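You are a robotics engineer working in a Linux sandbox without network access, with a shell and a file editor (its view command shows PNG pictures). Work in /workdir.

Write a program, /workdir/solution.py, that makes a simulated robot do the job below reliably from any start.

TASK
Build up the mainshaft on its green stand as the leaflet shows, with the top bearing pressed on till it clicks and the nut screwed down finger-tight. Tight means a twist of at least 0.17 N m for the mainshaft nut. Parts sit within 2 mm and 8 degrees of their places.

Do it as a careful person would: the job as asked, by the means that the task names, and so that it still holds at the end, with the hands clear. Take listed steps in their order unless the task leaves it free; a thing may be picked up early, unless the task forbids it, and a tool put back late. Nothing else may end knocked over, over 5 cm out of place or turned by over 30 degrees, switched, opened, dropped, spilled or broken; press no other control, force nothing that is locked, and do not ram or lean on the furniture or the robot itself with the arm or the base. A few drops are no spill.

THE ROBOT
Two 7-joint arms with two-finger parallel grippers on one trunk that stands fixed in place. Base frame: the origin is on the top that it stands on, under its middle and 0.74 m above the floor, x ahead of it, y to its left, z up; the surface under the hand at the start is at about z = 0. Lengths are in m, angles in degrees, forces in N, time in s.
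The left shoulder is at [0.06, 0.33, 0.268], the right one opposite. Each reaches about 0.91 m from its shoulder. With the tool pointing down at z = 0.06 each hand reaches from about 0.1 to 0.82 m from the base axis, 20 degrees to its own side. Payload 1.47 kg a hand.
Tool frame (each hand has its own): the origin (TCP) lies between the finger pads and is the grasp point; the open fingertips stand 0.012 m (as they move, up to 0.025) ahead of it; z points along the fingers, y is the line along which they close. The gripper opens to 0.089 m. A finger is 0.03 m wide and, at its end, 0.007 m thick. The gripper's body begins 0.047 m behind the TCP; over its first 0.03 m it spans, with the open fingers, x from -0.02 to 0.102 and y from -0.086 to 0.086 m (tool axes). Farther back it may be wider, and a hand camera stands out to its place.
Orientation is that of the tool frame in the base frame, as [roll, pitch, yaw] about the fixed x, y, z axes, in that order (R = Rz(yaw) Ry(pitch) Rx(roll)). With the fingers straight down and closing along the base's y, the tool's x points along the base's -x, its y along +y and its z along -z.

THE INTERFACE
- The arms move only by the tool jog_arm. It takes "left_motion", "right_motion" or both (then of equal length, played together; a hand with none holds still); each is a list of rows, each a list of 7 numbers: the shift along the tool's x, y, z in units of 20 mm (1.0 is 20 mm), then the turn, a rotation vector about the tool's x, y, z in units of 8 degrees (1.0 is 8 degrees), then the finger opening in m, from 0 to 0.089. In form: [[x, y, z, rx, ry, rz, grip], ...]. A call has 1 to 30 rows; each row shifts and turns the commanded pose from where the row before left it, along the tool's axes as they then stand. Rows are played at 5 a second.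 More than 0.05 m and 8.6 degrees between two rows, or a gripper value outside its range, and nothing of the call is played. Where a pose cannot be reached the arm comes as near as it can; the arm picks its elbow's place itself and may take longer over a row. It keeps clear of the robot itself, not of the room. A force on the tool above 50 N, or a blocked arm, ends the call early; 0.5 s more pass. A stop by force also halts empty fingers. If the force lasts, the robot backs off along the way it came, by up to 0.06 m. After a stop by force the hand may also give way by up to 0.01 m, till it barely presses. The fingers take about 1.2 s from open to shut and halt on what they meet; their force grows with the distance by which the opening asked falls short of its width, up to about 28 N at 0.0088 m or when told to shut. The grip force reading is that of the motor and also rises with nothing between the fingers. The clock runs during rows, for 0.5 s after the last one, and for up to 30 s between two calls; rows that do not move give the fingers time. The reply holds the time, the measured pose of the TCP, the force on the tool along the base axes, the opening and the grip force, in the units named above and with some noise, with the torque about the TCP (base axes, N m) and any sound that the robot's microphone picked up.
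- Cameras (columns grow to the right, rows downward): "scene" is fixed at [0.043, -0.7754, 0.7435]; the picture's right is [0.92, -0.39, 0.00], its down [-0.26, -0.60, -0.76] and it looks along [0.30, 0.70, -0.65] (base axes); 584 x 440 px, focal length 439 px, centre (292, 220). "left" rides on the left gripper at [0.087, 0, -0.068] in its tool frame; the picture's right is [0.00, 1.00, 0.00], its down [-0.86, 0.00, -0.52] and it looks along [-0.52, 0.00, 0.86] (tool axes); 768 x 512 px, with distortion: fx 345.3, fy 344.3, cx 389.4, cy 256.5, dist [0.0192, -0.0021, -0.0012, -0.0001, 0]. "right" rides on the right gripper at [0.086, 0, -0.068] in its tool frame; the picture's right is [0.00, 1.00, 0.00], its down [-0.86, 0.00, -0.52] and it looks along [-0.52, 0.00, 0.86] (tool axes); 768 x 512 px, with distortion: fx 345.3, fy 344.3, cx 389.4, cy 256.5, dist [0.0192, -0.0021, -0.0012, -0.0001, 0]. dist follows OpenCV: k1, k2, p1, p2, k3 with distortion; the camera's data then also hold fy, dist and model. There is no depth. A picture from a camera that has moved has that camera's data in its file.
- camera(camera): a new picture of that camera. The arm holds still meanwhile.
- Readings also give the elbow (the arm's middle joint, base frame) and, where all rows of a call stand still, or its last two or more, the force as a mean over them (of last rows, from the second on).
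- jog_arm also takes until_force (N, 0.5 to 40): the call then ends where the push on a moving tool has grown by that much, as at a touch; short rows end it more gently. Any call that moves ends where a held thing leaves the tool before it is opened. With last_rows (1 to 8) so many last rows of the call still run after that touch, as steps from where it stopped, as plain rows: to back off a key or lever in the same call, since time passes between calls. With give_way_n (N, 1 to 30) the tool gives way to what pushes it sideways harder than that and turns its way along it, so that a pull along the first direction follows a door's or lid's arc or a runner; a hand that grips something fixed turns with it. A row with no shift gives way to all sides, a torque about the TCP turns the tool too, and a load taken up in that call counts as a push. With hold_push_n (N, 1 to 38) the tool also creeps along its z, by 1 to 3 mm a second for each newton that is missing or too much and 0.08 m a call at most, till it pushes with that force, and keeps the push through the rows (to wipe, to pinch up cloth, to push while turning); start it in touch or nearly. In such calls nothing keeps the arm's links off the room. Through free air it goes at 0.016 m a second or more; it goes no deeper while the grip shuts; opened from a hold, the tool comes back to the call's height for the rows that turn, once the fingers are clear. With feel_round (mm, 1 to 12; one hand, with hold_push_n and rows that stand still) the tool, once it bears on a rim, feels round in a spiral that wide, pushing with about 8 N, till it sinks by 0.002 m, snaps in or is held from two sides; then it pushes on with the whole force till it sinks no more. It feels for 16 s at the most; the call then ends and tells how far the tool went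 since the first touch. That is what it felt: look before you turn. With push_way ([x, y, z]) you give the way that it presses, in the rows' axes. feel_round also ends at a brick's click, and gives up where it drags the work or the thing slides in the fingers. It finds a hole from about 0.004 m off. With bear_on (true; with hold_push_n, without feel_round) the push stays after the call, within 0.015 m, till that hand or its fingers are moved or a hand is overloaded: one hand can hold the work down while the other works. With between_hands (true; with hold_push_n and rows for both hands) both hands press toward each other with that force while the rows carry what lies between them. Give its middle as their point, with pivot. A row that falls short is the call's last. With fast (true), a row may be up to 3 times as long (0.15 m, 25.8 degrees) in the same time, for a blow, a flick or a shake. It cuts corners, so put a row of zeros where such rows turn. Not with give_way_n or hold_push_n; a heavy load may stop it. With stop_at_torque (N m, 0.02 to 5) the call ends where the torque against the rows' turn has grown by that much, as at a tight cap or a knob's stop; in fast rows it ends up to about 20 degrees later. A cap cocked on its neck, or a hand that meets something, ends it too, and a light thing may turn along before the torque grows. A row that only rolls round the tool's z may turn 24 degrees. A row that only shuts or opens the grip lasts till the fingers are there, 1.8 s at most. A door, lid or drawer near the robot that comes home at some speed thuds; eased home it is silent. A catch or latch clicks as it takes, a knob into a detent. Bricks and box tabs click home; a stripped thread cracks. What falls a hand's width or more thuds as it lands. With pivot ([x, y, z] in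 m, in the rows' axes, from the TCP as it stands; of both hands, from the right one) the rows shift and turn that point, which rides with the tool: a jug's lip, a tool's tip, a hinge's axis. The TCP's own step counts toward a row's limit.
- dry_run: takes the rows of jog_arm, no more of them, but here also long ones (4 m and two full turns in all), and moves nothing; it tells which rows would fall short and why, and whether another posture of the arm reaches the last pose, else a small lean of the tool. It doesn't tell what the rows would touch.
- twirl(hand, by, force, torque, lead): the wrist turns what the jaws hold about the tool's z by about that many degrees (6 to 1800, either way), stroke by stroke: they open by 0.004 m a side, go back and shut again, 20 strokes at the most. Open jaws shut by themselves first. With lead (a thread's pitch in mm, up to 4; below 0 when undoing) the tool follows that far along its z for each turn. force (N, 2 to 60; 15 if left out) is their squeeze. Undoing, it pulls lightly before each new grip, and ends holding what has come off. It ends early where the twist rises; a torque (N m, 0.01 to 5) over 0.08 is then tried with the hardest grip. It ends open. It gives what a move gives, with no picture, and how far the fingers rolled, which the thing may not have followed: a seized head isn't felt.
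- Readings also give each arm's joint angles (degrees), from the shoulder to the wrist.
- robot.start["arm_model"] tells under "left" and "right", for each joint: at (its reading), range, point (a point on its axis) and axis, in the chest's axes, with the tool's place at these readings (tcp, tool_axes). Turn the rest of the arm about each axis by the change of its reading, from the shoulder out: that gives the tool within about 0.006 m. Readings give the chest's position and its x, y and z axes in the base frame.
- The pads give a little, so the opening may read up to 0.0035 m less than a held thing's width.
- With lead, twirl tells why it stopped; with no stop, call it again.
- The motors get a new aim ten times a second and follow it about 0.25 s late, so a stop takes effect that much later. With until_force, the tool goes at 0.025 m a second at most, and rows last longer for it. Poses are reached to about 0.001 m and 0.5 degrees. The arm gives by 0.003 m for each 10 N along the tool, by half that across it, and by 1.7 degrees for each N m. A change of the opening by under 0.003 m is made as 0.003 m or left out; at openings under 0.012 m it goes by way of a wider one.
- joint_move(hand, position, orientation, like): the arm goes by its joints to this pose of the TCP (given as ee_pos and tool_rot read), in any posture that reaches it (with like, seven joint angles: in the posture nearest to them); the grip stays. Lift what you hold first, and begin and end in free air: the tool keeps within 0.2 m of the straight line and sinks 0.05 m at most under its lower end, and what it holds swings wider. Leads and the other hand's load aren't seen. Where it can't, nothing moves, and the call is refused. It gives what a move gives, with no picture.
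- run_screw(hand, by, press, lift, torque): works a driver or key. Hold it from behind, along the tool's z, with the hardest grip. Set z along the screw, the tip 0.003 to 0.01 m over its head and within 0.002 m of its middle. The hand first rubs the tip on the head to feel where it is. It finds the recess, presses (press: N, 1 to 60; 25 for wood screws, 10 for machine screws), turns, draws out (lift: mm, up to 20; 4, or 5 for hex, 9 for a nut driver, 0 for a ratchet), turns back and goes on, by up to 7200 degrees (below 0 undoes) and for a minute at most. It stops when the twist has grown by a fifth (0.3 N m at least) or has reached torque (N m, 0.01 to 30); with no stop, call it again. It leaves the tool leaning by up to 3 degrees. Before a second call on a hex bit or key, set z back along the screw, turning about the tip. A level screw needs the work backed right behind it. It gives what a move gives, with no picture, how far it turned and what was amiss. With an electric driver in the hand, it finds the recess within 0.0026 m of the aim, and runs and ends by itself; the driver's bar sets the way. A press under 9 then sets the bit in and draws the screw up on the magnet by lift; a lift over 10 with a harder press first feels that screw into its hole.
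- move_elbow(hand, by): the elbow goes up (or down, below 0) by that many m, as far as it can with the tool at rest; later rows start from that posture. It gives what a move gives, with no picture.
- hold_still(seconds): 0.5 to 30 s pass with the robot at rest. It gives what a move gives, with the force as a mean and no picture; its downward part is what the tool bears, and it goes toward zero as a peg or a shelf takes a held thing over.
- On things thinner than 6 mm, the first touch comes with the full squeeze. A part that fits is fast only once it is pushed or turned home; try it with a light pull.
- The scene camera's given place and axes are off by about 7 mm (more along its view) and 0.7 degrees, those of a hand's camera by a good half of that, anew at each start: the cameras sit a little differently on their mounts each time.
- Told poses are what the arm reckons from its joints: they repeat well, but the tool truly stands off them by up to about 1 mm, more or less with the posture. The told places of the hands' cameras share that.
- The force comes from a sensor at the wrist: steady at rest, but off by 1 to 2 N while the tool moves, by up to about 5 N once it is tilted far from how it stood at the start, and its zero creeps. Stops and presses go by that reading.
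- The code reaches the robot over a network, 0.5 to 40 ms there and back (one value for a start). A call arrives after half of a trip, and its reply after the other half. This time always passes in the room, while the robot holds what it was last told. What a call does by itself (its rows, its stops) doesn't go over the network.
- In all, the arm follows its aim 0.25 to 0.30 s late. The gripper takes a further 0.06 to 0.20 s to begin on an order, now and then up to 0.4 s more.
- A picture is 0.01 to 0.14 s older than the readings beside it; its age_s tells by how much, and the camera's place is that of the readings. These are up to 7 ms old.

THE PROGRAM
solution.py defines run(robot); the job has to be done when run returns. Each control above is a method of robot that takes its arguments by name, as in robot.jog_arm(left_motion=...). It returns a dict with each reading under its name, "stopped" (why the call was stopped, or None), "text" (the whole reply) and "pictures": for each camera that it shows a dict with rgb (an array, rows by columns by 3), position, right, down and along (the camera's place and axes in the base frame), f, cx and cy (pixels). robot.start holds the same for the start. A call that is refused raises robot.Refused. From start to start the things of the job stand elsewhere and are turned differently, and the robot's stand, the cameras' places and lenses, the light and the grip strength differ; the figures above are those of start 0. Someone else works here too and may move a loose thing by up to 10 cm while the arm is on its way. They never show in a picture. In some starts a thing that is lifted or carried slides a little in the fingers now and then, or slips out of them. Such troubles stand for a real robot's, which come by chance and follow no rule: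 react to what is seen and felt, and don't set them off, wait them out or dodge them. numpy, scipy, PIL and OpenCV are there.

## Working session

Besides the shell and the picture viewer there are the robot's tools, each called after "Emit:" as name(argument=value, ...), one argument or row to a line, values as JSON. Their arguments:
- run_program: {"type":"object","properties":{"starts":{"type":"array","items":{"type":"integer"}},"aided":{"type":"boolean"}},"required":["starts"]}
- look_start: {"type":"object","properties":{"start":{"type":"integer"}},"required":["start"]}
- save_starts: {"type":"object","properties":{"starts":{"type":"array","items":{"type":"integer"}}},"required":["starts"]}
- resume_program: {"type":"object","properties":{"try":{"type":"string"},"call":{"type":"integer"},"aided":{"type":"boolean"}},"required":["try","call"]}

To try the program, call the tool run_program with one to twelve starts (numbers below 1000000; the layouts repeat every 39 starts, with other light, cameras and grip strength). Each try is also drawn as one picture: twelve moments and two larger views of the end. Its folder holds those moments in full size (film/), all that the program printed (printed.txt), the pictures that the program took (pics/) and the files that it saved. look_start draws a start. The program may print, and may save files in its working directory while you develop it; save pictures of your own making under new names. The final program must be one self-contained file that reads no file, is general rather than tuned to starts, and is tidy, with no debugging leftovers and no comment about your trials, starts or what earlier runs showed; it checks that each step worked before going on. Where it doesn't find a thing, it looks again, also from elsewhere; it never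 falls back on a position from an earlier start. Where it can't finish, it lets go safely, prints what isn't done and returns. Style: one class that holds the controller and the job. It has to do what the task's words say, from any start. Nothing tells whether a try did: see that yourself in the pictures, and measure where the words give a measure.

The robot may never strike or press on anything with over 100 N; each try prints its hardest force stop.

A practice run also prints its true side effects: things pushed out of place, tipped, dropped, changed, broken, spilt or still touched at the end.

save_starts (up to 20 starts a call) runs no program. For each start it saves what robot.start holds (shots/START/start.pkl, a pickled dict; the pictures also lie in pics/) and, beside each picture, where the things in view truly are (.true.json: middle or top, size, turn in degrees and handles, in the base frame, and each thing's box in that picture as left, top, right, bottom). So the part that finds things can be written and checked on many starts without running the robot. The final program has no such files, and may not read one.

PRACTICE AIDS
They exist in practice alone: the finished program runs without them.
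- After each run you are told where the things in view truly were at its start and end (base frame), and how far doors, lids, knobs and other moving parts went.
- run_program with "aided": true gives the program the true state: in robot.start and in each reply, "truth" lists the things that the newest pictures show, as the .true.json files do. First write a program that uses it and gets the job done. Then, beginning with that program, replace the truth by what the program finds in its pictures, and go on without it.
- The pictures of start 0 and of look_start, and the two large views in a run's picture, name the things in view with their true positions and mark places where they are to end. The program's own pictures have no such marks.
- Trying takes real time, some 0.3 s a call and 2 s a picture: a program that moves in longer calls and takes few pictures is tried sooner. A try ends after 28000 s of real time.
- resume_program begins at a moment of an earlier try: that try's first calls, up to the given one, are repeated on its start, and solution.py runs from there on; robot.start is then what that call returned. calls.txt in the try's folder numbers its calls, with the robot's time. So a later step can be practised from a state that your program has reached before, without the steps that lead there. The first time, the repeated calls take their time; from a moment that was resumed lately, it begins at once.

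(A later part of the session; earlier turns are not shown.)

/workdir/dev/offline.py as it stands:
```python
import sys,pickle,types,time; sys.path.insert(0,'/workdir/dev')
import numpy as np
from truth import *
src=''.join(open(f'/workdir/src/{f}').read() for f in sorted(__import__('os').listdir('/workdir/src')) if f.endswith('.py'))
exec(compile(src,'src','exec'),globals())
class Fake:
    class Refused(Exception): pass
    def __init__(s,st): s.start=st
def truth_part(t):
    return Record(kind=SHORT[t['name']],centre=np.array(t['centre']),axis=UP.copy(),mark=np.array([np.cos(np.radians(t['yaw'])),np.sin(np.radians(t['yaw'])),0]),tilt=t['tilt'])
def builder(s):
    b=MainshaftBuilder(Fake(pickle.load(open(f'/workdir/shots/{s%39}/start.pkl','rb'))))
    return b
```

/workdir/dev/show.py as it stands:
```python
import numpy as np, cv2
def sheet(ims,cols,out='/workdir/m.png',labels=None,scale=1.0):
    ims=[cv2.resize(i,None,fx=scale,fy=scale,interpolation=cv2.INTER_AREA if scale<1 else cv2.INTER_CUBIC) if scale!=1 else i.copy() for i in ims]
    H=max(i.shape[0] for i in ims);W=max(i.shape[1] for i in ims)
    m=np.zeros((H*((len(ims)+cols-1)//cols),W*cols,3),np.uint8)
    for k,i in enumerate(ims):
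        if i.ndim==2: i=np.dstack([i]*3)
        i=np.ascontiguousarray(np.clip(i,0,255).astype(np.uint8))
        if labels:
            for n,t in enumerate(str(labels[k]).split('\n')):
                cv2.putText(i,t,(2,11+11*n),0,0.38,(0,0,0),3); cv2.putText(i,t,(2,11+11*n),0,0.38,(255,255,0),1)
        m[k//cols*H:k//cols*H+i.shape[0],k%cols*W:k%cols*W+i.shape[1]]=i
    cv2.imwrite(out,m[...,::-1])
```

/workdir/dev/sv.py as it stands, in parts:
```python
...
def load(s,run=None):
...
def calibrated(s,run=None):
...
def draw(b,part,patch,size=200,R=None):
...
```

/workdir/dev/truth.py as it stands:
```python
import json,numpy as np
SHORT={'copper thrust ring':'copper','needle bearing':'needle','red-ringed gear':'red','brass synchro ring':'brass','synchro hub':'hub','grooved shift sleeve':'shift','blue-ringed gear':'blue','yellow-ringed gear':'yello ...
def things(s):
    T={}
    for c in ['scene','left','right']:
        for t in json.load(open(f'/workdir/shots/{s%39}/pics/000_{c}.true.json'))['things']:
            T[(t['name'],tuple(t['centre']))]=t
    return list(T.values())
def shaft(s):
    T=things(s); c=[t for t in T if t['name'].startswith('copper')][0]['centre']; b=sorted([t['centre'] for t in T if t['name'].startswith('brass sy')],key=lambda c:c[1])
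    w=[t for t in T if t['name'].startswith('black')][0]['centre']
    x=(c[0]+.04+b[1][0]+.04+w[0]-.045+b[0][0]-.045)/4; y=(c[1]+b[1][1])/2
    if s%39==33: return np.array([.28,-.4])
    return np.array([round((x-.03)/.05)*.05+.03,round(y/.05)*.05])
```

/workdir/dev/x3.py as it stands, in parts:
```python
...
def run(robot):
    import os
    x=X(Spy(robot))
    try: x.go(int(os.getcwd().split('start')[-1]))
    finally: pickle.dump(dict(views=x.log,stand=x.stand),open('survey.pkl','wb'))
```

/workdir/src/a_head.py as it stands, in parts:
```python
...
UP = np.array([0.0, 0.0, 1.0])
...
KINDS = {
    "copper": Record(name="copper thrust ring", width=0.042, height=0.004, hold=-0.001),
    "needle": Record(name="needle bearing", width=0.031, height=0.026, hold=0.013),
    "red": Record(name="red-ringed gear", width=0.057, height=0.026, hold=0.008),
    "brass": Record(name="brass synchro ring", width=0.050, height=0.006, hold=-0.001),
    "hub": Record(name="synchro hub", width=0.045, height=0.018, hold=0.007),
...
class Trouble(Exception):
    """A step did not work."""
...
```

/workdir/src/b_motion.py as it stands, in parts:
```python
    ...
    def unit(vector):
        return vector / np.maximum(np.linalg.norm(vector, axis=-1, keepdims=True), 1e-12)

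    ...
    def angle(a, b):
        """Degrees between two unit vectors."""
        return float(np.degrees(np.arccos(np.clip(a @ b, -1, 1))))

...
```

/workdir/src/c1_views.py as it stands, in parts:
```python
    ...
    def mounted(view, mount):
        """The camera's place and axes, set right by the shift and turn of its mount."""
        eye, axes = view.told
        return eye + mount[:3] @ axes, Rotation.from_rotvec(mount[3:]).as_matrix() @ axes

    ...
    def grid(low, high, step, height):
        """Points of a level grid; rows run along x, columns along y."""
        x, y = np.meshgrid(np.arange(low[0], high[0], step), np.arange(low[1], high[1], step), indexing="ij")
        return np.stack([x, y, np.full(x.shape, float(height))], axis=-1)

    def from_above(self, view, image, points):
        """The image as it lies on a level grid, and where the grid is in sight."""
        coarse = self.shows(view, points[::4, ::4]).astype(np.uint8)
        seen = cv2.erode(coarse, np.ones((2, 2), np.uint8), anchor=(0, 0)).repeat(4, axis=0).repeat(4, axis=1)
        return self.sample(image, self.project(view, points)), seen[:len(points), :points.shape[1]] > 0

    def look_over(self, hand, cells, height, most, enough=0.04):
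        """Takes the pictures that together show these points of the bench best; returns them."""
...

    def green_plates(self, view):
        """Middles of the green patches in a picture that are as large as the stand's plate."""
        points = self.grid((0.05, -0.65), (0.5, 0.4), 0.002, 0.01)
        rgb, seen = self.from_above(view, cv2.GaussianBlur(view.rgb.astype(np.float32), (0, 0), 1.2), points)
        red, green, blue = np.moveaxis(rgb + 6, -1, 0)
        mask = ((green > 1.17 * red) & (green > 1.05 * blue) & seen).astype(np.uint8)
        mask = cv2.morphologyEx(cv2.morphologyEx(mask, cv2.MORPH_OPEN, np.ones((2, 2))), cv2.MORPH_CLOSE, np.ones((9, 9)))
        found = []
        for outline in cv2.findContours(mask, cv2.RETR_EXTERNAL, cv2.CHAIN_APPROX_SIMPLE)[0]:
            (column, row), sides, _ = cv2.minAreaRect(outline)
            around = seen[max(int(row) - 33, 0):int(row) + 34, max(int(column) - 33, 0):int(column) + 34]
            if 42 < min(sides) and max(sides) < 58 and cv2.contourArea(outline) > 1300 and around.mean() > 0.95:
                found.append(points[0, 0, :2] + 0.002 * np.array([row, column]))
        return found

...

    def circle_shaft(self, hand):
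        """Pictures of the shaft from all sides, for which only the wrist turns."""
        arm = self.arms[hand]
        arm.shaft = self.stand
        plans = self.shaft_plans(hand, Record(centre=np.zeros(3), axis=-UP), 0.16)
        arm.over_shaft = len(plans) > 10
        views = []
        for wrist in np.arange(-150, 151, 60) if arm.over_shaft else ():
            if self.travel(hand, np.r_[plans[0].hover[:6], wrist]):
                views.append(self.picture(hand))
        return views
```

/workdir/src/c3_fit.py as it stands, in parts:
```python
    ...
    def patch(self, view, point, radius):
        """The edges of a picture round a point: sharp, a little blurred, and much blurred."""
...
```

```bash
cd /workdir; sed -i "s/finally: pickle.dump(dict(views=x.log,stand=x.stand),open('survey.pkl','wb'))/finally: pickle.dump(dict(views=x.log,stand=x.stand),open('survey.pkl','wb')); print('\\\\n'*3000)/" dev/x3.py; tail -2 dev/x3.py; cat src/*.py dev/x3.py > solution.py; python3 -c "import ast;ast.parse(open('solution.py').read())"; df -h /workdir | tail -1; du -sh runs
```

```text
    try: x.go(int(os.getcwd().split('start')[-1]))
    finally: pickle.dump(dict(views=x.log,stand=x.stand),open('survey.pkl','wb')); print('\n'*3000)
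/dev/vda        252G  2.3G   79G   3% /
709M	runs
```

Emit:
run_program(
  starts=[23,11,72,61,42,44,47,51],
  aided=true,
)

```text
start 23: the program ran to its end; ended at 77 s after 63 calls; force stops 0; side effects: none; picture: runs/018_start23/film.png
truly, at the start (base frame, m): copper thrust ring middle [0.256, -0.164, 0.019], turned -89.0 degrees; needle bearing middle [0.36, 0.12, 0.022], turned 148.0 degrees; red-ringed gear middle [0.416, -0.018, 0.013], turned -113.0 degrees; brass synchro ring middle [0.24, 0.07, 0.02], turned -57.0 degrees; synchro hub middle [0.115, 0.038, 0.009], turned -3.0 degrees; grooved shift sleeve middle [0.044, 0.16, 0.012], turned 107.0 degrees; brass synchro ring middle [0.342, -0.247, 0.02], turned -23.0 degrees; needle bearing middle [0.143, -0.158, 0.013], turned -33.0 degrees; blue-ringed gear middle [0.234, -0.468, 0.013], turned 33.0 degrees; yellow-ringed gear middle [0.258, 0.161, 0.018], turned 150.0 degrees; distance sleeve middle [0.427, 0.24, 0.015], turned 33.0 degrees; green-ringed gear middle [0.053, -0.125, 0.008], turned 20.0 degrees; black lock washer middle [0.325, 0.24, 0.019], turned 53.0 degrees; mainshaft bearing middle [0.377, -0.439, 0.007], turned 17.0 degrees; mainshaft nut middle [0.306, 0.074, 0.016], turned -32.0 degrees; mainshaft leaflet middle [0.599, -0.112, 0.133], turned -87.0 degrees
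truly, at the end (base frame, m): copper thrust ring middle [0.256, -0.164, 0.019], turned -89.0 degrees; needle bearing middle [0.36, 0.12, 0.022], turned 148.0 degrees; red-ringed gear middle [0.416, -0.018, 0.013], turned -113.0 degrees; brass synchro ring middle [0.24, 0.07, 0.02], turned -57.0 degrees; synchro hub middle [0.115, 0.038, 0.009], turned -3.0 degrees; grooved shift sleeve middle [0.044, 0.16, 0.012], turned 107.0 degrees; brass synchro ring middle [0.342, -0.247, 0.02], turned -23.0 degrees; needle bearing middle [0.143, -0.158, 0.013], turned -33.0 degrees; blue-ringed gear middle [0.234, -0.468, 0.013], turned 33.0 degrees; yellow-ringed gear middle [0.258, 0.161, 0.018], turned 150.0 degrees; green-ringed gear middle [0.053, -0.125, 0.008], turned 20.0 degrees; mainshaft bearing middle [0.377, -0.439, 0.007], turned 17.0 degrees; mainshaft nut middle [0.306, 0.074, 0.016], turned -32.0 degrees; mainshaft leaflet middle [0.599, -0.112, 0.133], turned -87.0 degrees; right gear board middle [0.342, -0.247, 0.009], turned -89.0 degrees; left gear board middle [0.325, 0.155, 0.009], turned -90.0 degrees

start 11: the program crashed; ended at 23 s after 24 calls; force stops 0; side effects: none; picture: runs/018_start11/film.png
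truly, at the start (base frame, m): copper thrust ring middle [0.24, -0.12, 0.019], turned -90.0 degrees; needle bearing middle [0.113, 0.207, 0.013], turned 123.0 degrees; red-ringed gear middle [0.36, 0.208, 0.022], turned -120.0 degrees; brass synchro ring middle [0.261, 0.12, 0.02], turned -55.0 degrees; synchro hub middle [0.153, 0.073, 0.009], turned 47.0 degrees; grooved shift sleeve middle [0.136, -0.061, 0.012], turned 33.0 degrees; brass synchro ring middle [0.325, -0.205, 0.02], turned -24.0 degrees; needle bearing middle [0.417, -0.146, 0.022], turned 111.0 degrees; blue-ringed gear middle [0.434, -0.214, 0.022], turned 67.0 degrees; yellow-ringed gear middle [0.438, -0.002, 0.009], turned -35.0 degrees; distance sleeve middle [0.219, 0.33, 0.012], turned 151.0 degrees; green-ringed gear middle [0.356, 0.028, 0.008], turned -61.0 degrees; black lock washer middle [0.339, 0.293, 0.019], turned 55.0 degrees; mainshaft bearing middle [0.063, -0.243, 0.007], turned -80.0 degrees; mainshaft nut middle [0.479, 0.292, 0.012], turned -78.0 degrees; left gear board middle [0.342, 0.209, 0.009], turned -88.0 degrees
truly, at the end (base frame, m): copper thrust ring middle [0.24, -0.12, 0.019], turned -90.0 degrees; needle bearing middle [0.113, 0.207, 0.013], turned 123.0 degrees; red-ringed gear middle [0.36, 0.208, 0.022], turned -120.0 degrees; brass synchro ring middle [0.261, 0.12, 0.02], turned -55.0 degrees; synchro hub middle [0.153, 0.073, 0.009], turned 47.0 degrees; grooved shift sleeve middle [0.136, -0.061, 0.012], turned 33.0 degrees; brass synchro ring middle [0.325, -0.205, 0.02], turned -24.0 degrees; needle bearing middle [0.417, -0.146, 0.022], turned 111.0 degrees; blue-ringed gear middle [0.434, -0.214, 0.022], turned 67.0 degrees; yellow-ringed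 gear middle [0.438, -0.002, 0.009], turned -35.0 degrees; distance sleeve middle [0.219, 0.33, 0.012], turned 151.0 degrees; green-ringed gear middle [0.356, 0.028, 0.008], turned -61.0 degrees; black lock washer middle [0.339, 0.293, 0.019], turned 55.0 degrees; mainshaft bearing middle [0.063, -0.243, 0.007], turned -80.0 degrees; mainshaft nut middle [0.479, 0.292, 0.012], turned -78.0 degrees; flange nut middle [0.29, 0.524, 0.082], turned -90.0 degrees





















































































































































































































































































































































































































































































































































































































































































































































































































































































































































































































































































































































































































































































































































































































































































































































































































































































































































































































































































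Traceback (most recent call last):
  File "solution.py", line 1103, in run
    try: x.go(int(os.getcwd().split('start')[-1]))
         ~~~~^^^^^^^^^^^^^^^^^^^^^^^^^^^^^^^^^^^^^
  File "solution.py", line 1092, in go
    s.find_stand(); print('stand',s.stand.round(3),TR.shaft(start).round(2),len(s.log))
    ~~~~~~~~~~~~^^
  File "solution.py", line 576, in find_stand
    raise Trouble("the green stand was not found")
<run_path>.Trouble: the green stand was not found

start 72: the program ran to its end; ended at 54 s after 46 calls; force stops 0; side effects: none; picture: runs/018_start72/film.png
truly, at the start (base frame, m): copper thrust ring middle [0.24, -0.52, 0.019], turned -90.0 degrees; needle bearing middle [0.377, -0.424, 0.013], turned 114.0 degrees; red-ringed gear middle [0.16, -0.135, 0.022], turned -106.0 degrees; brass synchro ring middle [0.179, -0.297, 0.02], turned -52.0 degrees; synchro hub middle [0.203, -0.804, 0.009], turned 25.0 degrees; grooved shift sleeve middle [0.11, -0.478, 0.012], turned -45.0 degrees; brass synchro ring middle [0.325, -0.605, 0.02], turned -24.0 degrees; needle bearing middle [0.318, -0.706, 0.022], turned 32.0 degrees; blue-ringed gear middle [0.12, -0.709, 0.013], turned 147.0 degrees; yellow-ringed gear middle [0.306, -0.246, 0.018], turned 96.0 degrees; distance sleeve middle [0.444, -0.274, 0.006], turned 174.0 degrees; green-ringed gear middle [0.437, -0.433, 0.008], turned -97.0 degrees; black lock washer middle [0.249, -0.12, 0.019], turned 58.0 degrees; mainshaft bearing middle [0.141, -0.609, 0.007], turned 72.0 degrees; mainshaft nut middle [0.355, -0.159, 0.016], turned -149.0 degrees; flange nut middle [0.29, 0.124, 0.082], turned -90.0 degrees
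truly, at the end (base frame, m): copper thrust ring middle [0.24, -0.52, 0.019], turned -90.0 degrees; needle bearing middle [0.377, -0.424, 0.013], turned 114.0 degrees; red-ringed gear middle [0.16, -0.135, 0.022], turned -106.0 degrees; brass synchro ring middle [0.179, -0.297, 0.02], turned -52.0 degrees; synchro hub middle [0.203, -0.804, 0.009], turned 25.0 degrees; brass synchro ring middle [0.325, -0.605, 0.02], turned -24.0 degrees; needle bearing middle [0.318, -0.706, 0.022], turned 32.0 degrees; blue-ringed gear middle [0.12, -0.709, 0.013], turned 147.0 degrees; yellow-ringed gear middle [0.306, -0.246, 0.018], turned 96.0 degrees; distance sleeve middle [0.444, -0.274, 0.006], turned 174.0 degrees; green-ringed gear middle [0.437, -0.433, 0.008], turned -97.0 degrees; black lock washer middle [0.249, -0.12, 0.019], turned 58.0 degrees; mainshaft bearing middle [0.141, -0.609, 0.007], turned 72.0 degrees; mainshaft nut middle [0.355, -0.159, 0.016], turned -149.0 degrees; mainshaft leaflet middle [0.602, -0.304, 0.133], turned -93.0 degrees; right gear board middle [0.325, -0.605, 0.009], turned -90.0 degrees

start 61: the program ran to its end; ended at 91 s after 66 calls; force stops 0; side effects: none; picture: runs/018_start61/film.png
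truly, at the start (base frame, m): copper thrust ring middle [0.24, -0.32, 0.019], turned -90.0 degrees; needle bearing middle [0.108, 0.121, 0.013], turned -167.0 degrees; red-ringed gear middle [0.443, -0.092, 0.022], turned 9.0 degrees; brass synchro ring middle [0.242, -0.076, 0.02], turned -57.0 degrees; synchro hub middle [0.436, -0.465, 0.018], turned -28.0 degrees; grooved shift sleeve middle [0.058, -0.097, 0.012], turned -4.0 degrees; brass synchro ring middle [0.325, -0.405, 0.02], turned -24.0 degrees; needle bearing middle [0.346, -0.603, 0.013], turned 80.0 degrees; blue-ringed gear middle [0.41, -0.198, 0.013], turned -57.0 degrees; yellow-ringed gear middle [0.166, -0.159, 0.009], turned -84.0 degrees; distance sleeve middle [0.463, 0.071, 0.011], turned 106.0 degrees; green-ringed gear middle [0.317, -0.509, 0.017], turned 16.0 degrees; black lock washer middle [0.327, 0.094, 0.019], turned 53.0 degrees; mainshaft bearing middle [0.232, -0.425, 0.016], turned -130.0 degrees; mainshaft nut middle [0.212, -0.236, 0.007], turned 107.0 degrees; left gear board middle [0.327, 0.009, 0.009], turned -90.0 degrees
truly, at the end (base frame, m): copper thrust ring middle [0.24, -0.32, 0.019], turned -90.0 degrees; needle bearing middle [0.108, 0.121, 0.013], turned -167.0 degrees; red-ringed gear middle [0.443, -0.092, 0.022], turned 9.0 degrees; brass synchro ring middle [0.242, -0.076, 0.02], turned -57.0 degrees; synchro hub middle [0.436, -0.465, 0.018], turned -28.0 degrees; grooved shift sleeve middle [0.058, -0.097, 0.012], turned -4.0 degrees; brass synchro ring middle [0.325, -0.405, 0.02], turned -24.0 degrees; blue-ringed gear middle [0.41, -0.198, 0.013], turned -57.0 degrees; yellow-ringed gear middle [0.166, -0.159, 0.009], turned -84.0 degrees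; distance sleeve middle [0.463, 0.071, 0.011], turned 106.0 degrees; green-ringed gear middle [0.317, -0.509, 0.017], turned 16.0 degrees; black lock washer middle [0.327, 0.094, 0.019], turned 53.0 degrees; mainshaft bearing middle [0.232, -0.425, 0.016], turned -130.0 degrees; mainshaft nut middle [0.212, -0.236, 0.007], turned 107.0 degrees; left gear board middle [0.327, 0.009, 0.009], turned -90.0 degrees; mainshaft leaflet middle [0.616, -0.166, 0.133], turned -92.0 degrees

start 42: the program ran to its end; ended at 74 s after 63 calls; force stops 0; side effects: none; picture: runs/018_start42/film.png
truly, at the start (base frame, m): copper thrust ring middle [0.258, -0.208, 0.019], turned -91.0 degrees; needle bearing middle [0.377, 0.007, 0.022], turned 47.0 degrees; red-ringed gear middle [0.34, -0.107, 0.021], turned 159.0 degrees; brass synchro ring middle [0.24, 0.02, 0.02], turned -57.0 degrees; synchro hub middle [0.354, -0.396, 0.018], turned 139.0 degrees; grooved shift sleeve middle [0.14, -0.14, 0.012], turned 134.0 degrees; brass synchro ring middle [0.342, -0.294, 0.02], turned -25.0 degrees; needle bearing middle [0.411, -0.133, 0.013], turned 11.0 degrees; blue-ringed gear middle [0.206, -0.313, 0.019], turned 46.0 degrees; yellow-ringed gear middle [0.095, 0.014, 0.009], turned 79.0 degrees; distance sleeve middle [0.427, 0.18, 0.015], turned 130.0 degrees; green-ringed gear middle [0.428, -0.069, 0.008], turned -51.0 degrees; black lock washer middle [0.325, 0.19, 0.019], turned 53.0 degrees; mainshaft nut middle [0.118, -0.051, 0.007], turned -132.0 degrees; left gear board middle [0.325, 0.105, 0.009], turned -90.0 degrees; right gear board middle [0.342, -0.294, 0.009], turned -91.0 degrees
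truly, at the end (base frame, m): copper thrust ring middle [0.258, -0.208, 0.019], turned -91.0 degrees; needle bearing middle [0.377, 0.007, 0.022], turned 47.0 degrees; red-ringed gear middle [0.34, -0.107, 0.021], turned 159.0 degrees; brass synchro ring middle [0.24, 0.02, 0.02], turned -57.0 degrees; synchro hub middle [0.354, -0.396, 0.018], turned 139.0 degrees; grooved shift sleeve middle [0.14, -0.14, 0.012], turned 134.0 degrees; brass synchro ring middle [0.342, -0.294, 0.02], turned -25.0 degrees; needle bearing middle [0.411, -0.133, 0.013], turned 11.0 degrees; blue-ringed gear middle [0.206, -0.313, 0.019], turned 46.0 degrees; yellow-ringed gear middle [0.095, 0.014, 0.009], turned 79.0 degrees; distance sleeve middle [0.427, 0.18, 0.015], turned 130.0 degrees; green-ringed gear middle [0.428, -0.069, 0.008], turned -51.0 degrees; black lock washer middle [0.325, 0.19, 0.019], turned 53.0 degrees; mainshaft nut middle [0.118, -0.051, 0.007], turned -132.0 degrees; blue work shorts middle [0.561, -0.775, 0.033], its own corners (two of the hem, then the upper outer ends) [[0.509, -0.767, 0.001], [0.514, -0.884, 0.001], [0.622, -0.898, 0.003], [0.649, -0.749, 0.003]], the middle of its top edge [0.578, -0.853, 0.001], 18% lying open; right gear board middle [0.342, -0.294, 0.009], turned -91.0 degrees

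start 44: the program ran to its end; ended at 72 s after 61 calls; force stops 0; side effects: none; picture: runs/018_start44/film.png
truly, at the start (base frame, m): copper thrust ring middle [0.188, -0.169, 0.019], turned -90.0 degrees; needle bearing middle [0.189, 0.176, 0.022], turned 94.0 degrees; red-ringed gear middle [0.044, 0.182, 0.013], turned -66.0 degrees; brass synchro ring middle [0.19, 0.07, 0.02], turned -57.0 degrees; synchro hub middle [0.267, -0.13, 0.018], turned -125.0 degrees; grooved shift sleeve middle [0.275, 0.07, 0.021], turned -35.0 degrees; brass synchro ring middle [0.274, -0.253, 0.02], turned -24.0 degrees; needle bearing middle [0.246, -0.427, 0.013], turned 27.0 degrees; blue-ringed gear middle [0.366, -0.305, 0.022], turned -48.0 degrees; yellow-ringed gear middle [0.408, 0.239, 0.015], turned -171.0 degrees; green-ringed gear middle [0.354, -0.052, 0.008], turned -75.0 degrees; black lock washer middle [0.275, 0.24, 0.019], turned 53.0 degrees; mainshaft bearing middle [0.384, -0.227, 0.016], turned 14.0 degrees; mainshaft nut middle [0.345, 0.177, 0.016], turned -17.0 degrees; mainshaft leaflet middle [0.552, -0.068, 0.133], turned -90.0 degrees; left gear board middle [0.275, 0.155, 0.009], turned -90.0 degrees
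truly, at the end (base frame, m): copper thrust ring middle [0.188, -0.169, 0.019], turned -90.0 degrees; needle bearing middle [0.189, 0.176, 0.022], turned 94.0 degrees; red-ringed gear middle [0.044, 0.182, 0.013], turned -66.0 degrees; brass synchro ring middle [0.19, 0.07, 0.02], turned -57.0 degrees; synchro hub middle [0.267, -0.13, 0.018], turned -125.0 degrees; grooved shift sleeve middle [0.275, 0.07, 0.021], turned -35.0 degrees; brass synchro ring middle [0.274, -0.253, 0.02], turned -24.0 degrees; blue-ringed gear middle [0.366, -0.305, 0.022], turned -48.0 degrees; yellow-ringed gear middle [0.408, 0.239, 0.015], turned -171.0 degrees; distance sleeve middle [0.19, 0.24, 0.015], turned 20.0 degrees; green-ringed gear middle [0.354, -0.052, 0.008], turned -75.0 degrees; black lock washer middle [0.275, 0.24, 0.019], turned 53.0 degrees; mainshaft bearing middle [0.384, -0.227, 0.016], turned 14.0 degrees; mainshaft nut middle [0.345, 0.177, 0.016], turned -17.0 degrees; flange nut middle [0.24, 0.586, 0.082], turned -90.0 degrees; right gear board middle [0.274, -0.253, 0.009], turned -90.0 degrees

start 47: the program ran to its end; ended at 69 s after 60 calls; force stops 0; side effects: none; picture: runs/018_start47/film.png
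truly, at the start (base frame, m): copper thrust ring middle [0.253, -0.233, 0.019], turned -88.0 degrees; needle bearing middle [0.102, 0.096, 0.013], turned 144.0 degrees; red-ringed gear middle [0.186, 0.214, 0.019], turned 163.0 degrees; brass synchro ring middle [0.24, 0.02, 0.02], turned -57.0 degrees; synchro hub middle [0.154, -0.427, 0.009], turned 129.0 degrees; grooved shift sleeve middle [0.296, 0.115, 0.021], turned -89.0 degrees; brass synchro ring middle [0.341, -0.314, 0.02], turned -22.0 degrees; needle bearing middle [0.39, -0.141, 0.013], turned -146.0 degrees; blue-ringed gear middle [0.412, -0.402, 0.022], turned 105.0 degrees; yellow-ringed gear middle [0.422, -0.066, 0.009], turned 42.0 degrees; distance sleeve middle [0.389, 0.196, 0.015], turned -141.0 degrees; green-ringed gear middle [0.167, -0.133, 0.008], turned -54.0 degrees; black lock washer middle [0.325, 0.19, 0.019], turned 53.0 degrees; mainshaft bearing middle [0.443, -0.324, 0.016], turned 83.0 degrees; mainshaft nut middle [0.139, -0.029, 0.007], turned 7.0 degrees; left gear board middle [0.325, 0.105, 0.009], turned -90.0 degrees
truly, at the end (base frame, m): copper thrust ring middle [0.253, -0.233, 0.019], turned -88.0 degrees; needle bearing middle [0.102, 0.096, 0.013], turned 144.0 degrees; red-ringed gear middle [0.186, 0.214, 0.019], turned 163.0 degrees; brass synchro ring middle [0.24, 0.02, 0.02], turned -57.0 degrees; grooved shift sleeve middle [0.296, 0.115, 0.021], turned -89.0 degrees; brass synchro ring middle [0.341, -0.314, 0.02], turned -22.0 degrees; needle bearing middle [0.39, -0.141, 0.013], turned -146.0 degrees; blue-ringed gear middle [0.412, -0.402, 0.022], turned 105.0 degrees; yellow-ringed gear middle [0.422, -0.066, 0.009], turned 42.0 degrees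; distance sleeve middle [0.389, 0.196, 0.015], turned -141.0 degrees; green-ringed gear middle [0.167, -0.133, 0.008], turned -54.0 degrees; black lock washer middle [0.325, 0.19, 0.019], turned 53.0 degrees; mainshaft bearing middle [0.443, -0.324, 0.016], turned 83.0 degrees; mainshaft nut middle [0.139, -0.029, 0.007], turned 7.0 degrees; mainshaft leaflet middle [0.6, -0.124, 0.133], turned -90.0 degrees; right gear board middle [0.341, -0.314, 0.009], turned -88.0 degrees

start 51: the program ran to its end; ended at 77 s after 63 calls; force stops 0; side effects: none; picture: runs/018_start51/film.png
truly, at the start (base frame, m): copper thrust ring middle [0.247, -0.138, 0.019], turned -86.0 degrees; needle bearing middle [0.429, 0.011, 0.013], turned 93.0 degrees; red-ringed gear middle [0.446, 0.188, 0.022], turned 102.0 degrees; brass synchro ring middle [0.24, 0.12, 0.02], turned -57.0 degrees; synchro hub middle [0.338, -0.001, 0.016], turned 101.0 degrees; grooved shift sleeve middle [0.101, 0.025, 0.012], turned 70.0 degrees; brass synchro ring middle [0.338, -0.217, 0.02], turned -20.0 degrees; needle bearing middle [0.289, -0.343, 0.022], turned 28.0 degrees; blue-ringed gear middle [0.222, -0.366, 0.017], turned 24.0 degrees; distance sleeve middle [0.389, 0.074, 0.013], turned -98.0 degrees; green-ringed gear middle [0.411, -0.155, 0.017], turned 145.0 degrees; black lock washer middle [0.325, 0.29, 0.019], turned 53.0 degrees; mainshaft bearing middle [0.101, -0.183, 0.007], turned 152.0 degrees; mainshaft nut middle [0.392, 0.273, 0.016], turned 63.0 degrees; left gear board middle [0.325, 0.205, 0.009], turned -90.0 degrees; pump gear middle [0.26, 0.41, 0.036], turned -90.0 degrees
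truly, at the end (base frame, m): copper thrust ring middle [0.247, -0.138, 0.019], turned -86.0 degrees; red-ringed gear middle [0.446, 0.188, 0.022], turned 102.0 degrees; grooved shift sleeve middle [0.101, 0.025, 0.012], turned 70.0 degrees; brass synchro ring middle [0.338, -0.217, 0.02], turned -20.0 degrees; needle bearing middle [0.289, -0.343, 0.022], turned 28.0 degrees; blue-ringed gear middle [0.222, -0.366, 0.017], turned 24.0 degrees; yellow-ringed gear middle [0.049, 0.216, 0.009], turned -4.0 degrees; black lock washer middle [0.325, 0.29, 0.019], turned 53.0 degrees; mainshaft bearing middle [0.101, -0.183, 0.007], turned 152.0 degrees; mainshaft nut middle [0.392, 0.273, 0.016], turned 63.0 degrees; right gear board middle [0.338, -0.217, 0.009], turned -86.0 degrees; flange nut middle [0.29, 0.636, 0.082], turned -90.0 degrees; pump cover middle [0.29, 0.58, 0.069], turned -90.0 degrees; brass wear plate middle [0.29, 0.58, 0.055], turned -90.0 degrees; flange nut middle [0.29, 0.524, 0.082], turned -90.0 degrees; pump gear middle [0.26, 0.41, 0.036], turned -90.0 degrees
```

```bash
cd /workdir; cat > t.py <<'E'
import sys; sys.path.insert(0,'dev')
from sv import *
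from show import sheet
b=load(11); ims=[]
for v in b.views[:6]:
    points=b.grid((0.05,-0.65),(0.5,0.4),0.002,0.01)
    rgb,seen=b.from_above(v,cv2.GaussianBlur(v.rgb.astype(np.float32),(0,0),1.2),points)
    red,green,blue=np.moveaxis(rgb+6,-1,0)
    mask=((green>1.17*red)&(green>1.05*blue)&seen)
    ims+= [rgb*(0.5+0.5*seen[...,None])*1.4, mask*255.]
    print(rgb[105:125,340:348].reshape(-1,3).mean(0))
sheet(ims,2)
E
python3 t.py; (python3 dev/ident.py 23 72 61 42 > o0.txt & python3 dev/ident.py 44 47 51 > o1.txt; wait; cat o0.txt o1.txt)
```

```text
[66.57213 75.14882 64.87398]
[62.561882 82.16554  67.259445]
[72.77317  70.94902  67.836174]
[72.57424 91.90057 76.24115]
[70.50951 79.20759 68.20027]
[58.995605 62.53951  53.368874]
23    green 0 [-0.2 -0.6  0.6] 3 green 0.41(0.41 0.00 0) shift 0.26(0.26 0.00 0)
   ok 14 ['hub 0.57', 'needle 0.62', 'needle 0.63', 'brass 0.67', 'red 0.67'] rest ['spacer 0.35'] 8
72    hub 0 [ 1.4 -0.1  0.4] 4 shift 0.39(0.39 0.00 0) hub 0.35(0.35 0.00 0) spacer 0.30(0.30 0.00 0)
   ok 14 ['nut 0.54', 'shift 0.59', 'spacer 0.61', 'needle 0.63', 'needle 0.68'] rest ['hub 0.39'] 9
61    hub 0 [-1.6 -0.   0. ] 1 hub 0.50(0.50 0.00 0) bearing 0.25(0.25 0.00 0) shift 0.23(0.33 0.10 0)
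   ok 14 ['spacer 0.62', 'green 0.66', 'needle 0.66', 'brass 0.69', 'brass 0.72'] rest [] 8
42    hub 0 [-0.2 -0.5  0.4] 0 hub 0.49(0.49 0.00 0)
   ok 14 ['needle 0.61', 'needle 0.61', 'brass 0.63', 'shift 0.63', 'brass 0.65'] rest ['nut 0.45'] 8
44    hub 0 [-0.2  0.2  0.8] 3 hub 0.42(0.42 0.00 0)
   ok 14 ['green 0.57', 'brass 0.67', 'shift 0.67', 'needle 0.72', 'red 0.73'] rest ['needle 0.43'] 7
47    red 14 [-1.3 -0.6 -0.6] 8 needle 0.55(0.55 0.00 0) bearing 0.40(0.40 0.00 0) hub 0.38(0.39 0.01 0)
   ok 14 ['hub 0.51', 'green 0.52', 'needle 0.56', 'nut 0.63', 'brass 0.65'] rest ['spacer 0.35', 'needle 0.51'] 10
51    hub 22 [ 6.2  1.2 -3.5] 2 hub 0.21(0.21 0.00 0)
   ok 14 ['needle 0.59', 'needle 0.64', 'shift 0.65', 'red 0.70', 'spacer 0.70'] rest ['needle 0.39'] 9
```

View /workdir/m.png

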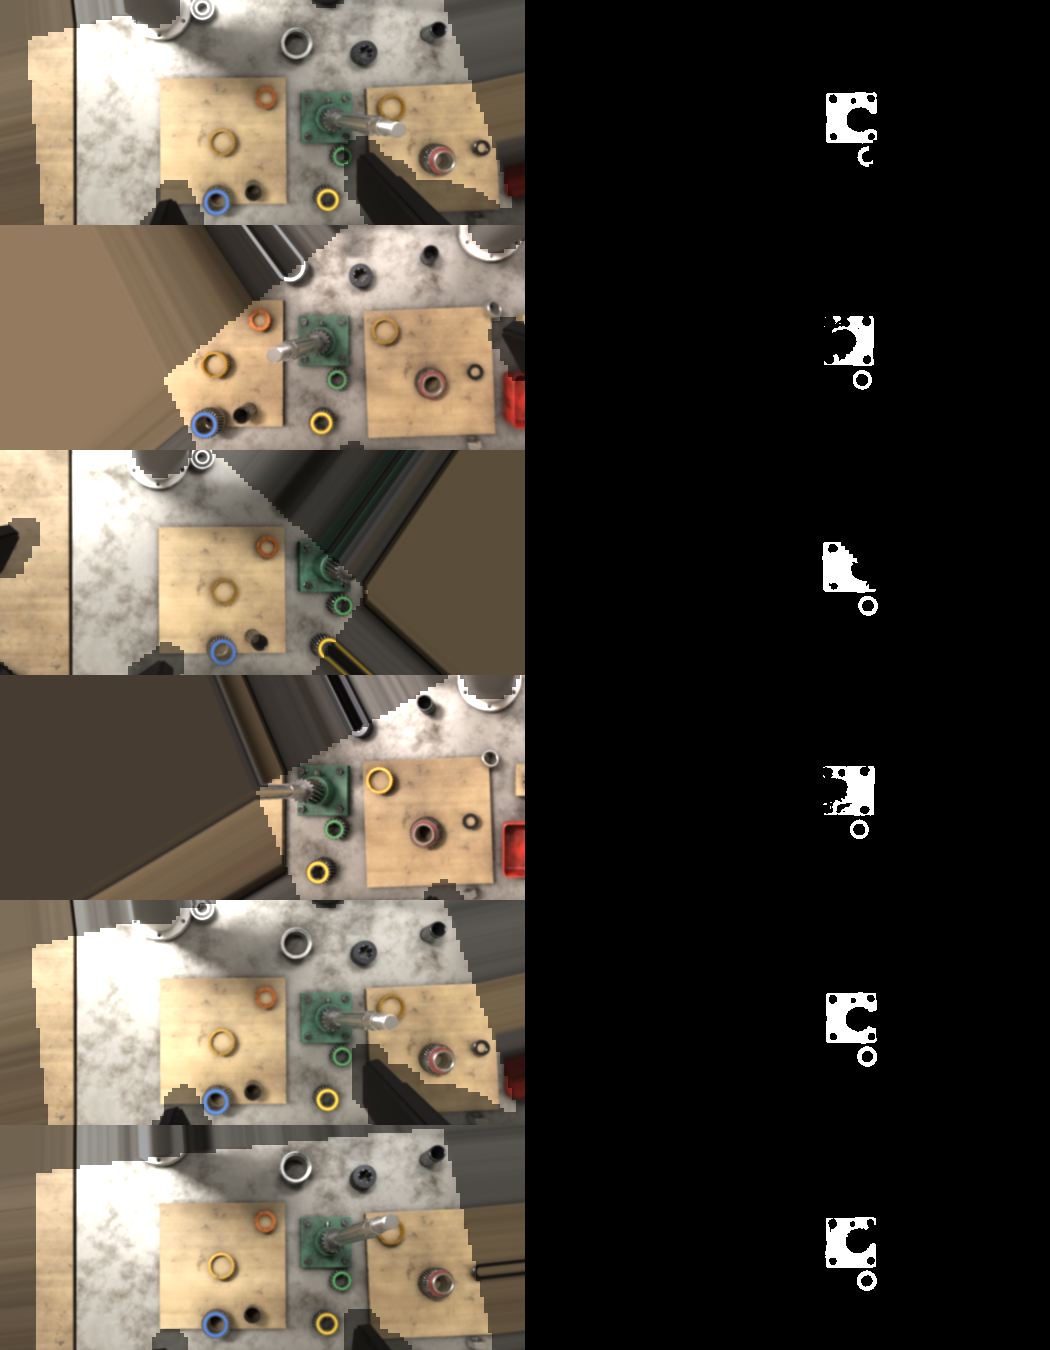

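```bash
cd /workdir; python3 - <<'E'
p='src/c1_views.py'; s=open(p).read()
i=s.index('    def green_plates'); j=s.index('    def circle_shaft')
s=s[:i]+'''    def green_plate(self, view):
        """The place in a picture that is most like the stand's green square, and how like it is."""
        points = self.grid((0.05, -0.65), (0.48, 0.4), 0.002, 0.01)
        rgb, seen = self.from_above(view, cv2.GaussianBlur(view.rgb.astype(np.float32), (0, 0), 1.2), points)
        red, green, blue = np.moveaxis(rgb + 6, -1, 0)
        mask = ((green > 1.12 * red) & (green > 1.03 * blue)).astype(np.float32)
        inside, outside = mask * seen, np.maximum(mask, ~seen).astype(np.float32)

        def band(image, small, large):
            sums = [cv2.boxFilter(image, -1, (side, side), normalize=False) for side in (small, large)]
            return (sums[1] - sums[0]) / (large ** 2 - small ** 2)

        likeness = band(inside, 29, 49) - 2 * band(outside, 53, 63)
        best = np.unravel_index(np.argmax(likeness), likeness.shape)
        return points[best][:2], likeness[best]

    def find_stand(self):
        for attempt in range(4):
            for hand in ("right", "left"):
                side = -self.arms[hand].side
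                middle = np.array([0.27, side * (0.12, 0.33)[attempt % 2]])
                for view in self.look_over(hand, self.grid(middle - 0.12, middle + 0.13, 0.04, 0).reshape(-1, 3),
                                           0.42, 1 + attempt // 2, 0):
                    self.views.append(view)
                    place, likeness = self.green_plate(view)
                    if likeness > 0.45:
                        self.stand = place
                        return
        raise Trouble("the green stand was not found")

'''+s[j:]
open(p,'w').write(s)
p='dev/truth.py'; s=open(p).read()
s=s.replace("    if s%39==33:","    if s%39==29: return np.array([.28,.1])\n    if s%39==33:")
open(p,'w').write(s)
E
cat > t.py <<'E'
import sys; sys.path.insert(0,'dev')
from sv import *
np.set_printoptions(suppress=True,precision=2,linewidth=220)
for s in (1,4,9,17,28,29,11,23,72,61,42,44,47,51):
    b=load(s); S=shaft(s); good=[];bad=[]
    for v in b.views:
        if v.tag=='circle': continue
        p,l=b.green_plate(v); d=np.linalg.norm(p-S)
        (good if d<0.02 else bad).append((v.tag[:2],round(float(l),2),int(d*1000)))
    print(s,S,good,'bad',max(bad,key=lambda x:x[1]) if bad else '')
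E
python3 t.py
```

```text
1 [0.28 0.  ] [('st', 0.72, 4), ('su', 0.21, 6), ('su', 0.19, 4), ('su', 0.08, 2), ('su', 0.09, 4), ('su', 0.1, 2)] bad ('su', 0.06, 437)
4 [ 0.28 -0.1 ] [('st', 0.77, 5), ('su', 0.2, 6), ('su', 0.15, 2)] bad ('su', 0.32, 466)
9 [ 0.23 -0.35] [('st', 0.61, 10)] bad ('su', 0.26, 536)
17 [0.28 0.  ] [('st', 0.77, 6), ('su', 0.27, 2), ('su', 0.35, 1), ('su', 0.1, 4), ('su', 0.21, 6)] bad ('su', 0.1, 388)
28 [ 0.23 -0.25] [('st', 0.77, 3), ('su', 0.41, 4), ('su', 0.35, 1)] bad ('su', 0.58, 542)
29 [0.28 0.1 ] [('st', 0.43, 5), ('st', 0.83, 0), ('su', 0.15, 2), ('su', 0.43, 4)] bad ('su', 0.12, 188)
11 [0.28 0.  ] [('st', 0.61, 2), ('st', 0.66, 1), ('st', 0.51, 1), ('st', 0.73, 4), ('st', 0.71, 2), ('st', 0.62, 4), ('st', 0.63, 1), ('st', 0.64, 1)] bad ('st', 0.13, 68)
23 [ 0.28 -0.05] [('st', 0.77, 5), ('su', 0.24, 2), ('su', 0.23, 2), ('su', 0.32, 2), ('su', 0.06, 5)] bad ('su', 0.06, 229)
72 [ 0.28 -0.4 ] [('st', 0.64, 3), ('su', 0.21, 4), ('su', 0.24, 8)] bad ('su', 0.51, 530)
61 [ 0.28 -0.2 ] [('st', 0.69, 1), ('su', 0.17, 2), ('su', 0.29, 4), ('su', 0.25, 1)] bad ('su', 0.24, 510)
42 [ 0.28 -0.1 ] [('st', 0.64, 6), ('su', 0.35, 5)] bad ('su', 0.32, 470)
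44 [ 0.23 -0.05] [('st', 0.73, 4), ('su', 0.2, 6), ('su', 0.31, 2), ('su', 0.25, 4), ('su', 0.08, 2)] bad ('su', 0.07, 149)
47 [ 0.28 -0.1 ] [('st', 0.77, 4), ('su', 0.3, 2), ('su', 0.4, 1), ('su', 0.18, 2)] bad ('su', 0.32, 466)
51 [0.28 0.  ] [('st', 0.66, 4), ('su', 0.16, 8), ('su', 0.29, 0), ('su', 0.16, 3), ('su', 0.21, 3)] bad ('su', 0.1, 207)
```

```bash
cd /workdir; python3 - <<'E'
p='src/c1_views.py'; s=open(p).read()
s=s.replace('''        red, green, blue = np.moveaxis(rgb + 6, -1, 0)
        mask = ((green > 1.12''','''        seen[[0, -1]] = seen[:, [0, -1]] = False
        red, green, blue = np.moveaxis(rgb + 6, -1, 0)
        mask = ((green > 1.12''')
s=s.replace("cv2.boxFilter(image, -1, (side, side), normalize=False) for side in (small, large)]","cv2.boxFilter(image, -1, (side, side), normalize=False, borderType=cv2.BORDER_REPLICATE)\n                    for side in (small, large)]")
open(p,'w').write(s)
E
python3 t.py | sed 's/.*bad/bad/' | tr '\n' ' '
cat >> dev/sv.py <<'E'
def closeups(b,f):
    out=[]
    for e in pickle.load(open(f,'rb')):
        shot=e['pic']
        v=Record(hand=e['hand'],rgb=np.asarray(shot['rgb']),told=(np.array(shot["position"]), np.array([shot["right"], shot["down"], shot["along"]])),focal=np.array([shot["f"], shot["fy"]]), centre=np.array([shot["cx"], shot["cy"]]),dist=np.array(shot["dist"]),blockers=(np.zeros((0,3)),np.zeros(0)),e=e)
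        v.eye,v.axes=b.mounted(v,b.arms[v.hand].mount); out.append(v)
    return out
E
cat > t2.py <<'E'
import sys; sys.path.insert(0,'dev')
from sv import *
from show import sheet
np.set_printoptions(suppress=True,precision=2,linewidth=220)
b=calibrated(23); print([(a.mount[:3]*1000,np.degrees(a.mount[3:])) for a in b.arms.values()])
V=closeups(b,'runs/015_start23/log.pkl')
ims=[];lab=[]
for kind in KINDS:
    for tag in ('sight','held'):
        vs=[v for v in V if v.e['tag']==tag+' '+kind][:2]; v=vs[-1]
        t=min([t for t in v.e['truth'] if SHORT.get(t['name'])==kind],key=lambda t:np.linalg.norm(t['centre']-v.e['pose'][0]))
        p=truth_part(t); P=[b.patch(v,p.centre,0.04)]
        f=b.fit(p,P,(.0015,.0015,.0015,.03,.03,.3))
        d=(f.centre-t['centre'])*1000; ray=b.unit(f.centre-v.eye)
        print(kind,tag,v.hand,d,'along %.1f'%(d@ray),'tilt %.1f'%b.angle(f.axis,UP),t['tilt'],'%.2f'%f.score)
        ims.append(draw(b,f,P[0],260,R=345*0.6*KINDS[kind].width/np.linalg.norm(f.centre-v.eye)+14)); lab.append(kind)
sheet(ims,7,labels=lab)
E
python3 t2.py
```

```text
bad ('su', 0.0, 207) bad ('su', 0.04, 174) bad ('su', 0.26, 536) bad ('su', 0.1, 388) bad ('su', 0.58, 542) bad ('su', 0.0, 170) bad ('st', 0.13, 68) bad ('su', 0.0, 223) bad ('su', 0.51, 530) bad ('su', 0.24, 510) bad ('su', 0.12, 133) bad ('su', 0.07, 149) bad ('su', 0.08, 137) bad ('su', 0.1, 207) [(array([-3.2 , -1.2 , -3.52]), array([ 0.22, -0.06,  0.32])), (array([ 3.16,  0.2 , -4.98]), array([ 0.05, -0.05,  0.07]))]
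copper sight right [-1.54 -1.77 -0.9 ] along 2.1 tilt 1.7 0 0.64
copper held right [-0.44 -2.39 -1.51] along 2.7 tilt 1.3 1 0.56
needle sight left [0.5  0.15 0.27] along -0.4 tilt 0.3 0 0.72
needle held right [-1.65 -2.15 -1.4 ] along 3.0 tilt 1.2 0 0.71
red sight left [ 0.97 -0.33 -0.33] along -0.2 tilt 1.5 0 0.76
red held left [ 0.34  0.47 -0.76] along 0.7 tilt 0.7 0 0.58
brass sight left [ 1.15 -0.52  2.1 ] along -2.4 tilt 0.2 0 0.79
brass held right [0.03 1.19 1.52] along -1.8 tilt 0.8 1 0.78
hub sight left [0.82 0.31 1.13] along -1.4 tilt 0.7 0 0.57
hub held left [ 0.56 -0.32  0.02] along -0.5 tilt 0.4 0 0.72
shift sight left [ 0.38 -0.7  -2.48] along 1.3 tilt 0.2 0 0.66
shift held left [ 0.37 -0.4   1.17] along -1.1 tilt 1.5 0 0.49
blue sight right [-1.21  1.05 -0.02] along 1.1 tilt 0.2 0 0.90
blue held right [-0.48 -0.32 -0.08] along 0.5 tilt 0.5 0 0.79
yellow sight left [-6.65  2.46  5.2 ] along -1.1 tilt 2.0 0 0.27
yellow held left [ 1.31 -1.85  1.86] along -2.9 tilt 0.3 0 0.85
spacer sight left [ 0.09  0.39 -1.38] along 1.2 tilt 2.5 0 0.79
spacer held left [-0.12  0.69 -0.06] along 0.5 tilt 0.3 0 0.57
green sight left [ 0.87 -1.26  1.1 ] along -1.6 tilt 0.4 0 0.79
green held left [ 1.1  -0.63  1.02] along -1.5 tilt 0.4 0 0.64
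bearing sight right [-0.22  0.23  1.93] along -1.5 tilt 1.0 0 0.90
bearing held right [-0.37  0.51  0.64] along -0.6 tilt 2.1 0 0.63
washer sight left [ 0.32  0.4  -1.79] along 1.4 tilt 0.5 0 0.71
washer held left [ 0.59  0.95 -1.78] along 1.6 tilt 3.2 3 0.58
nut sight left [ 0.4   0.52 -0.92] along 0.9 tilt 1.1 0 0.97
nut held left [-0.35  0.97 -0.82] along 1.3 tilt 0.8 0 0.54
```

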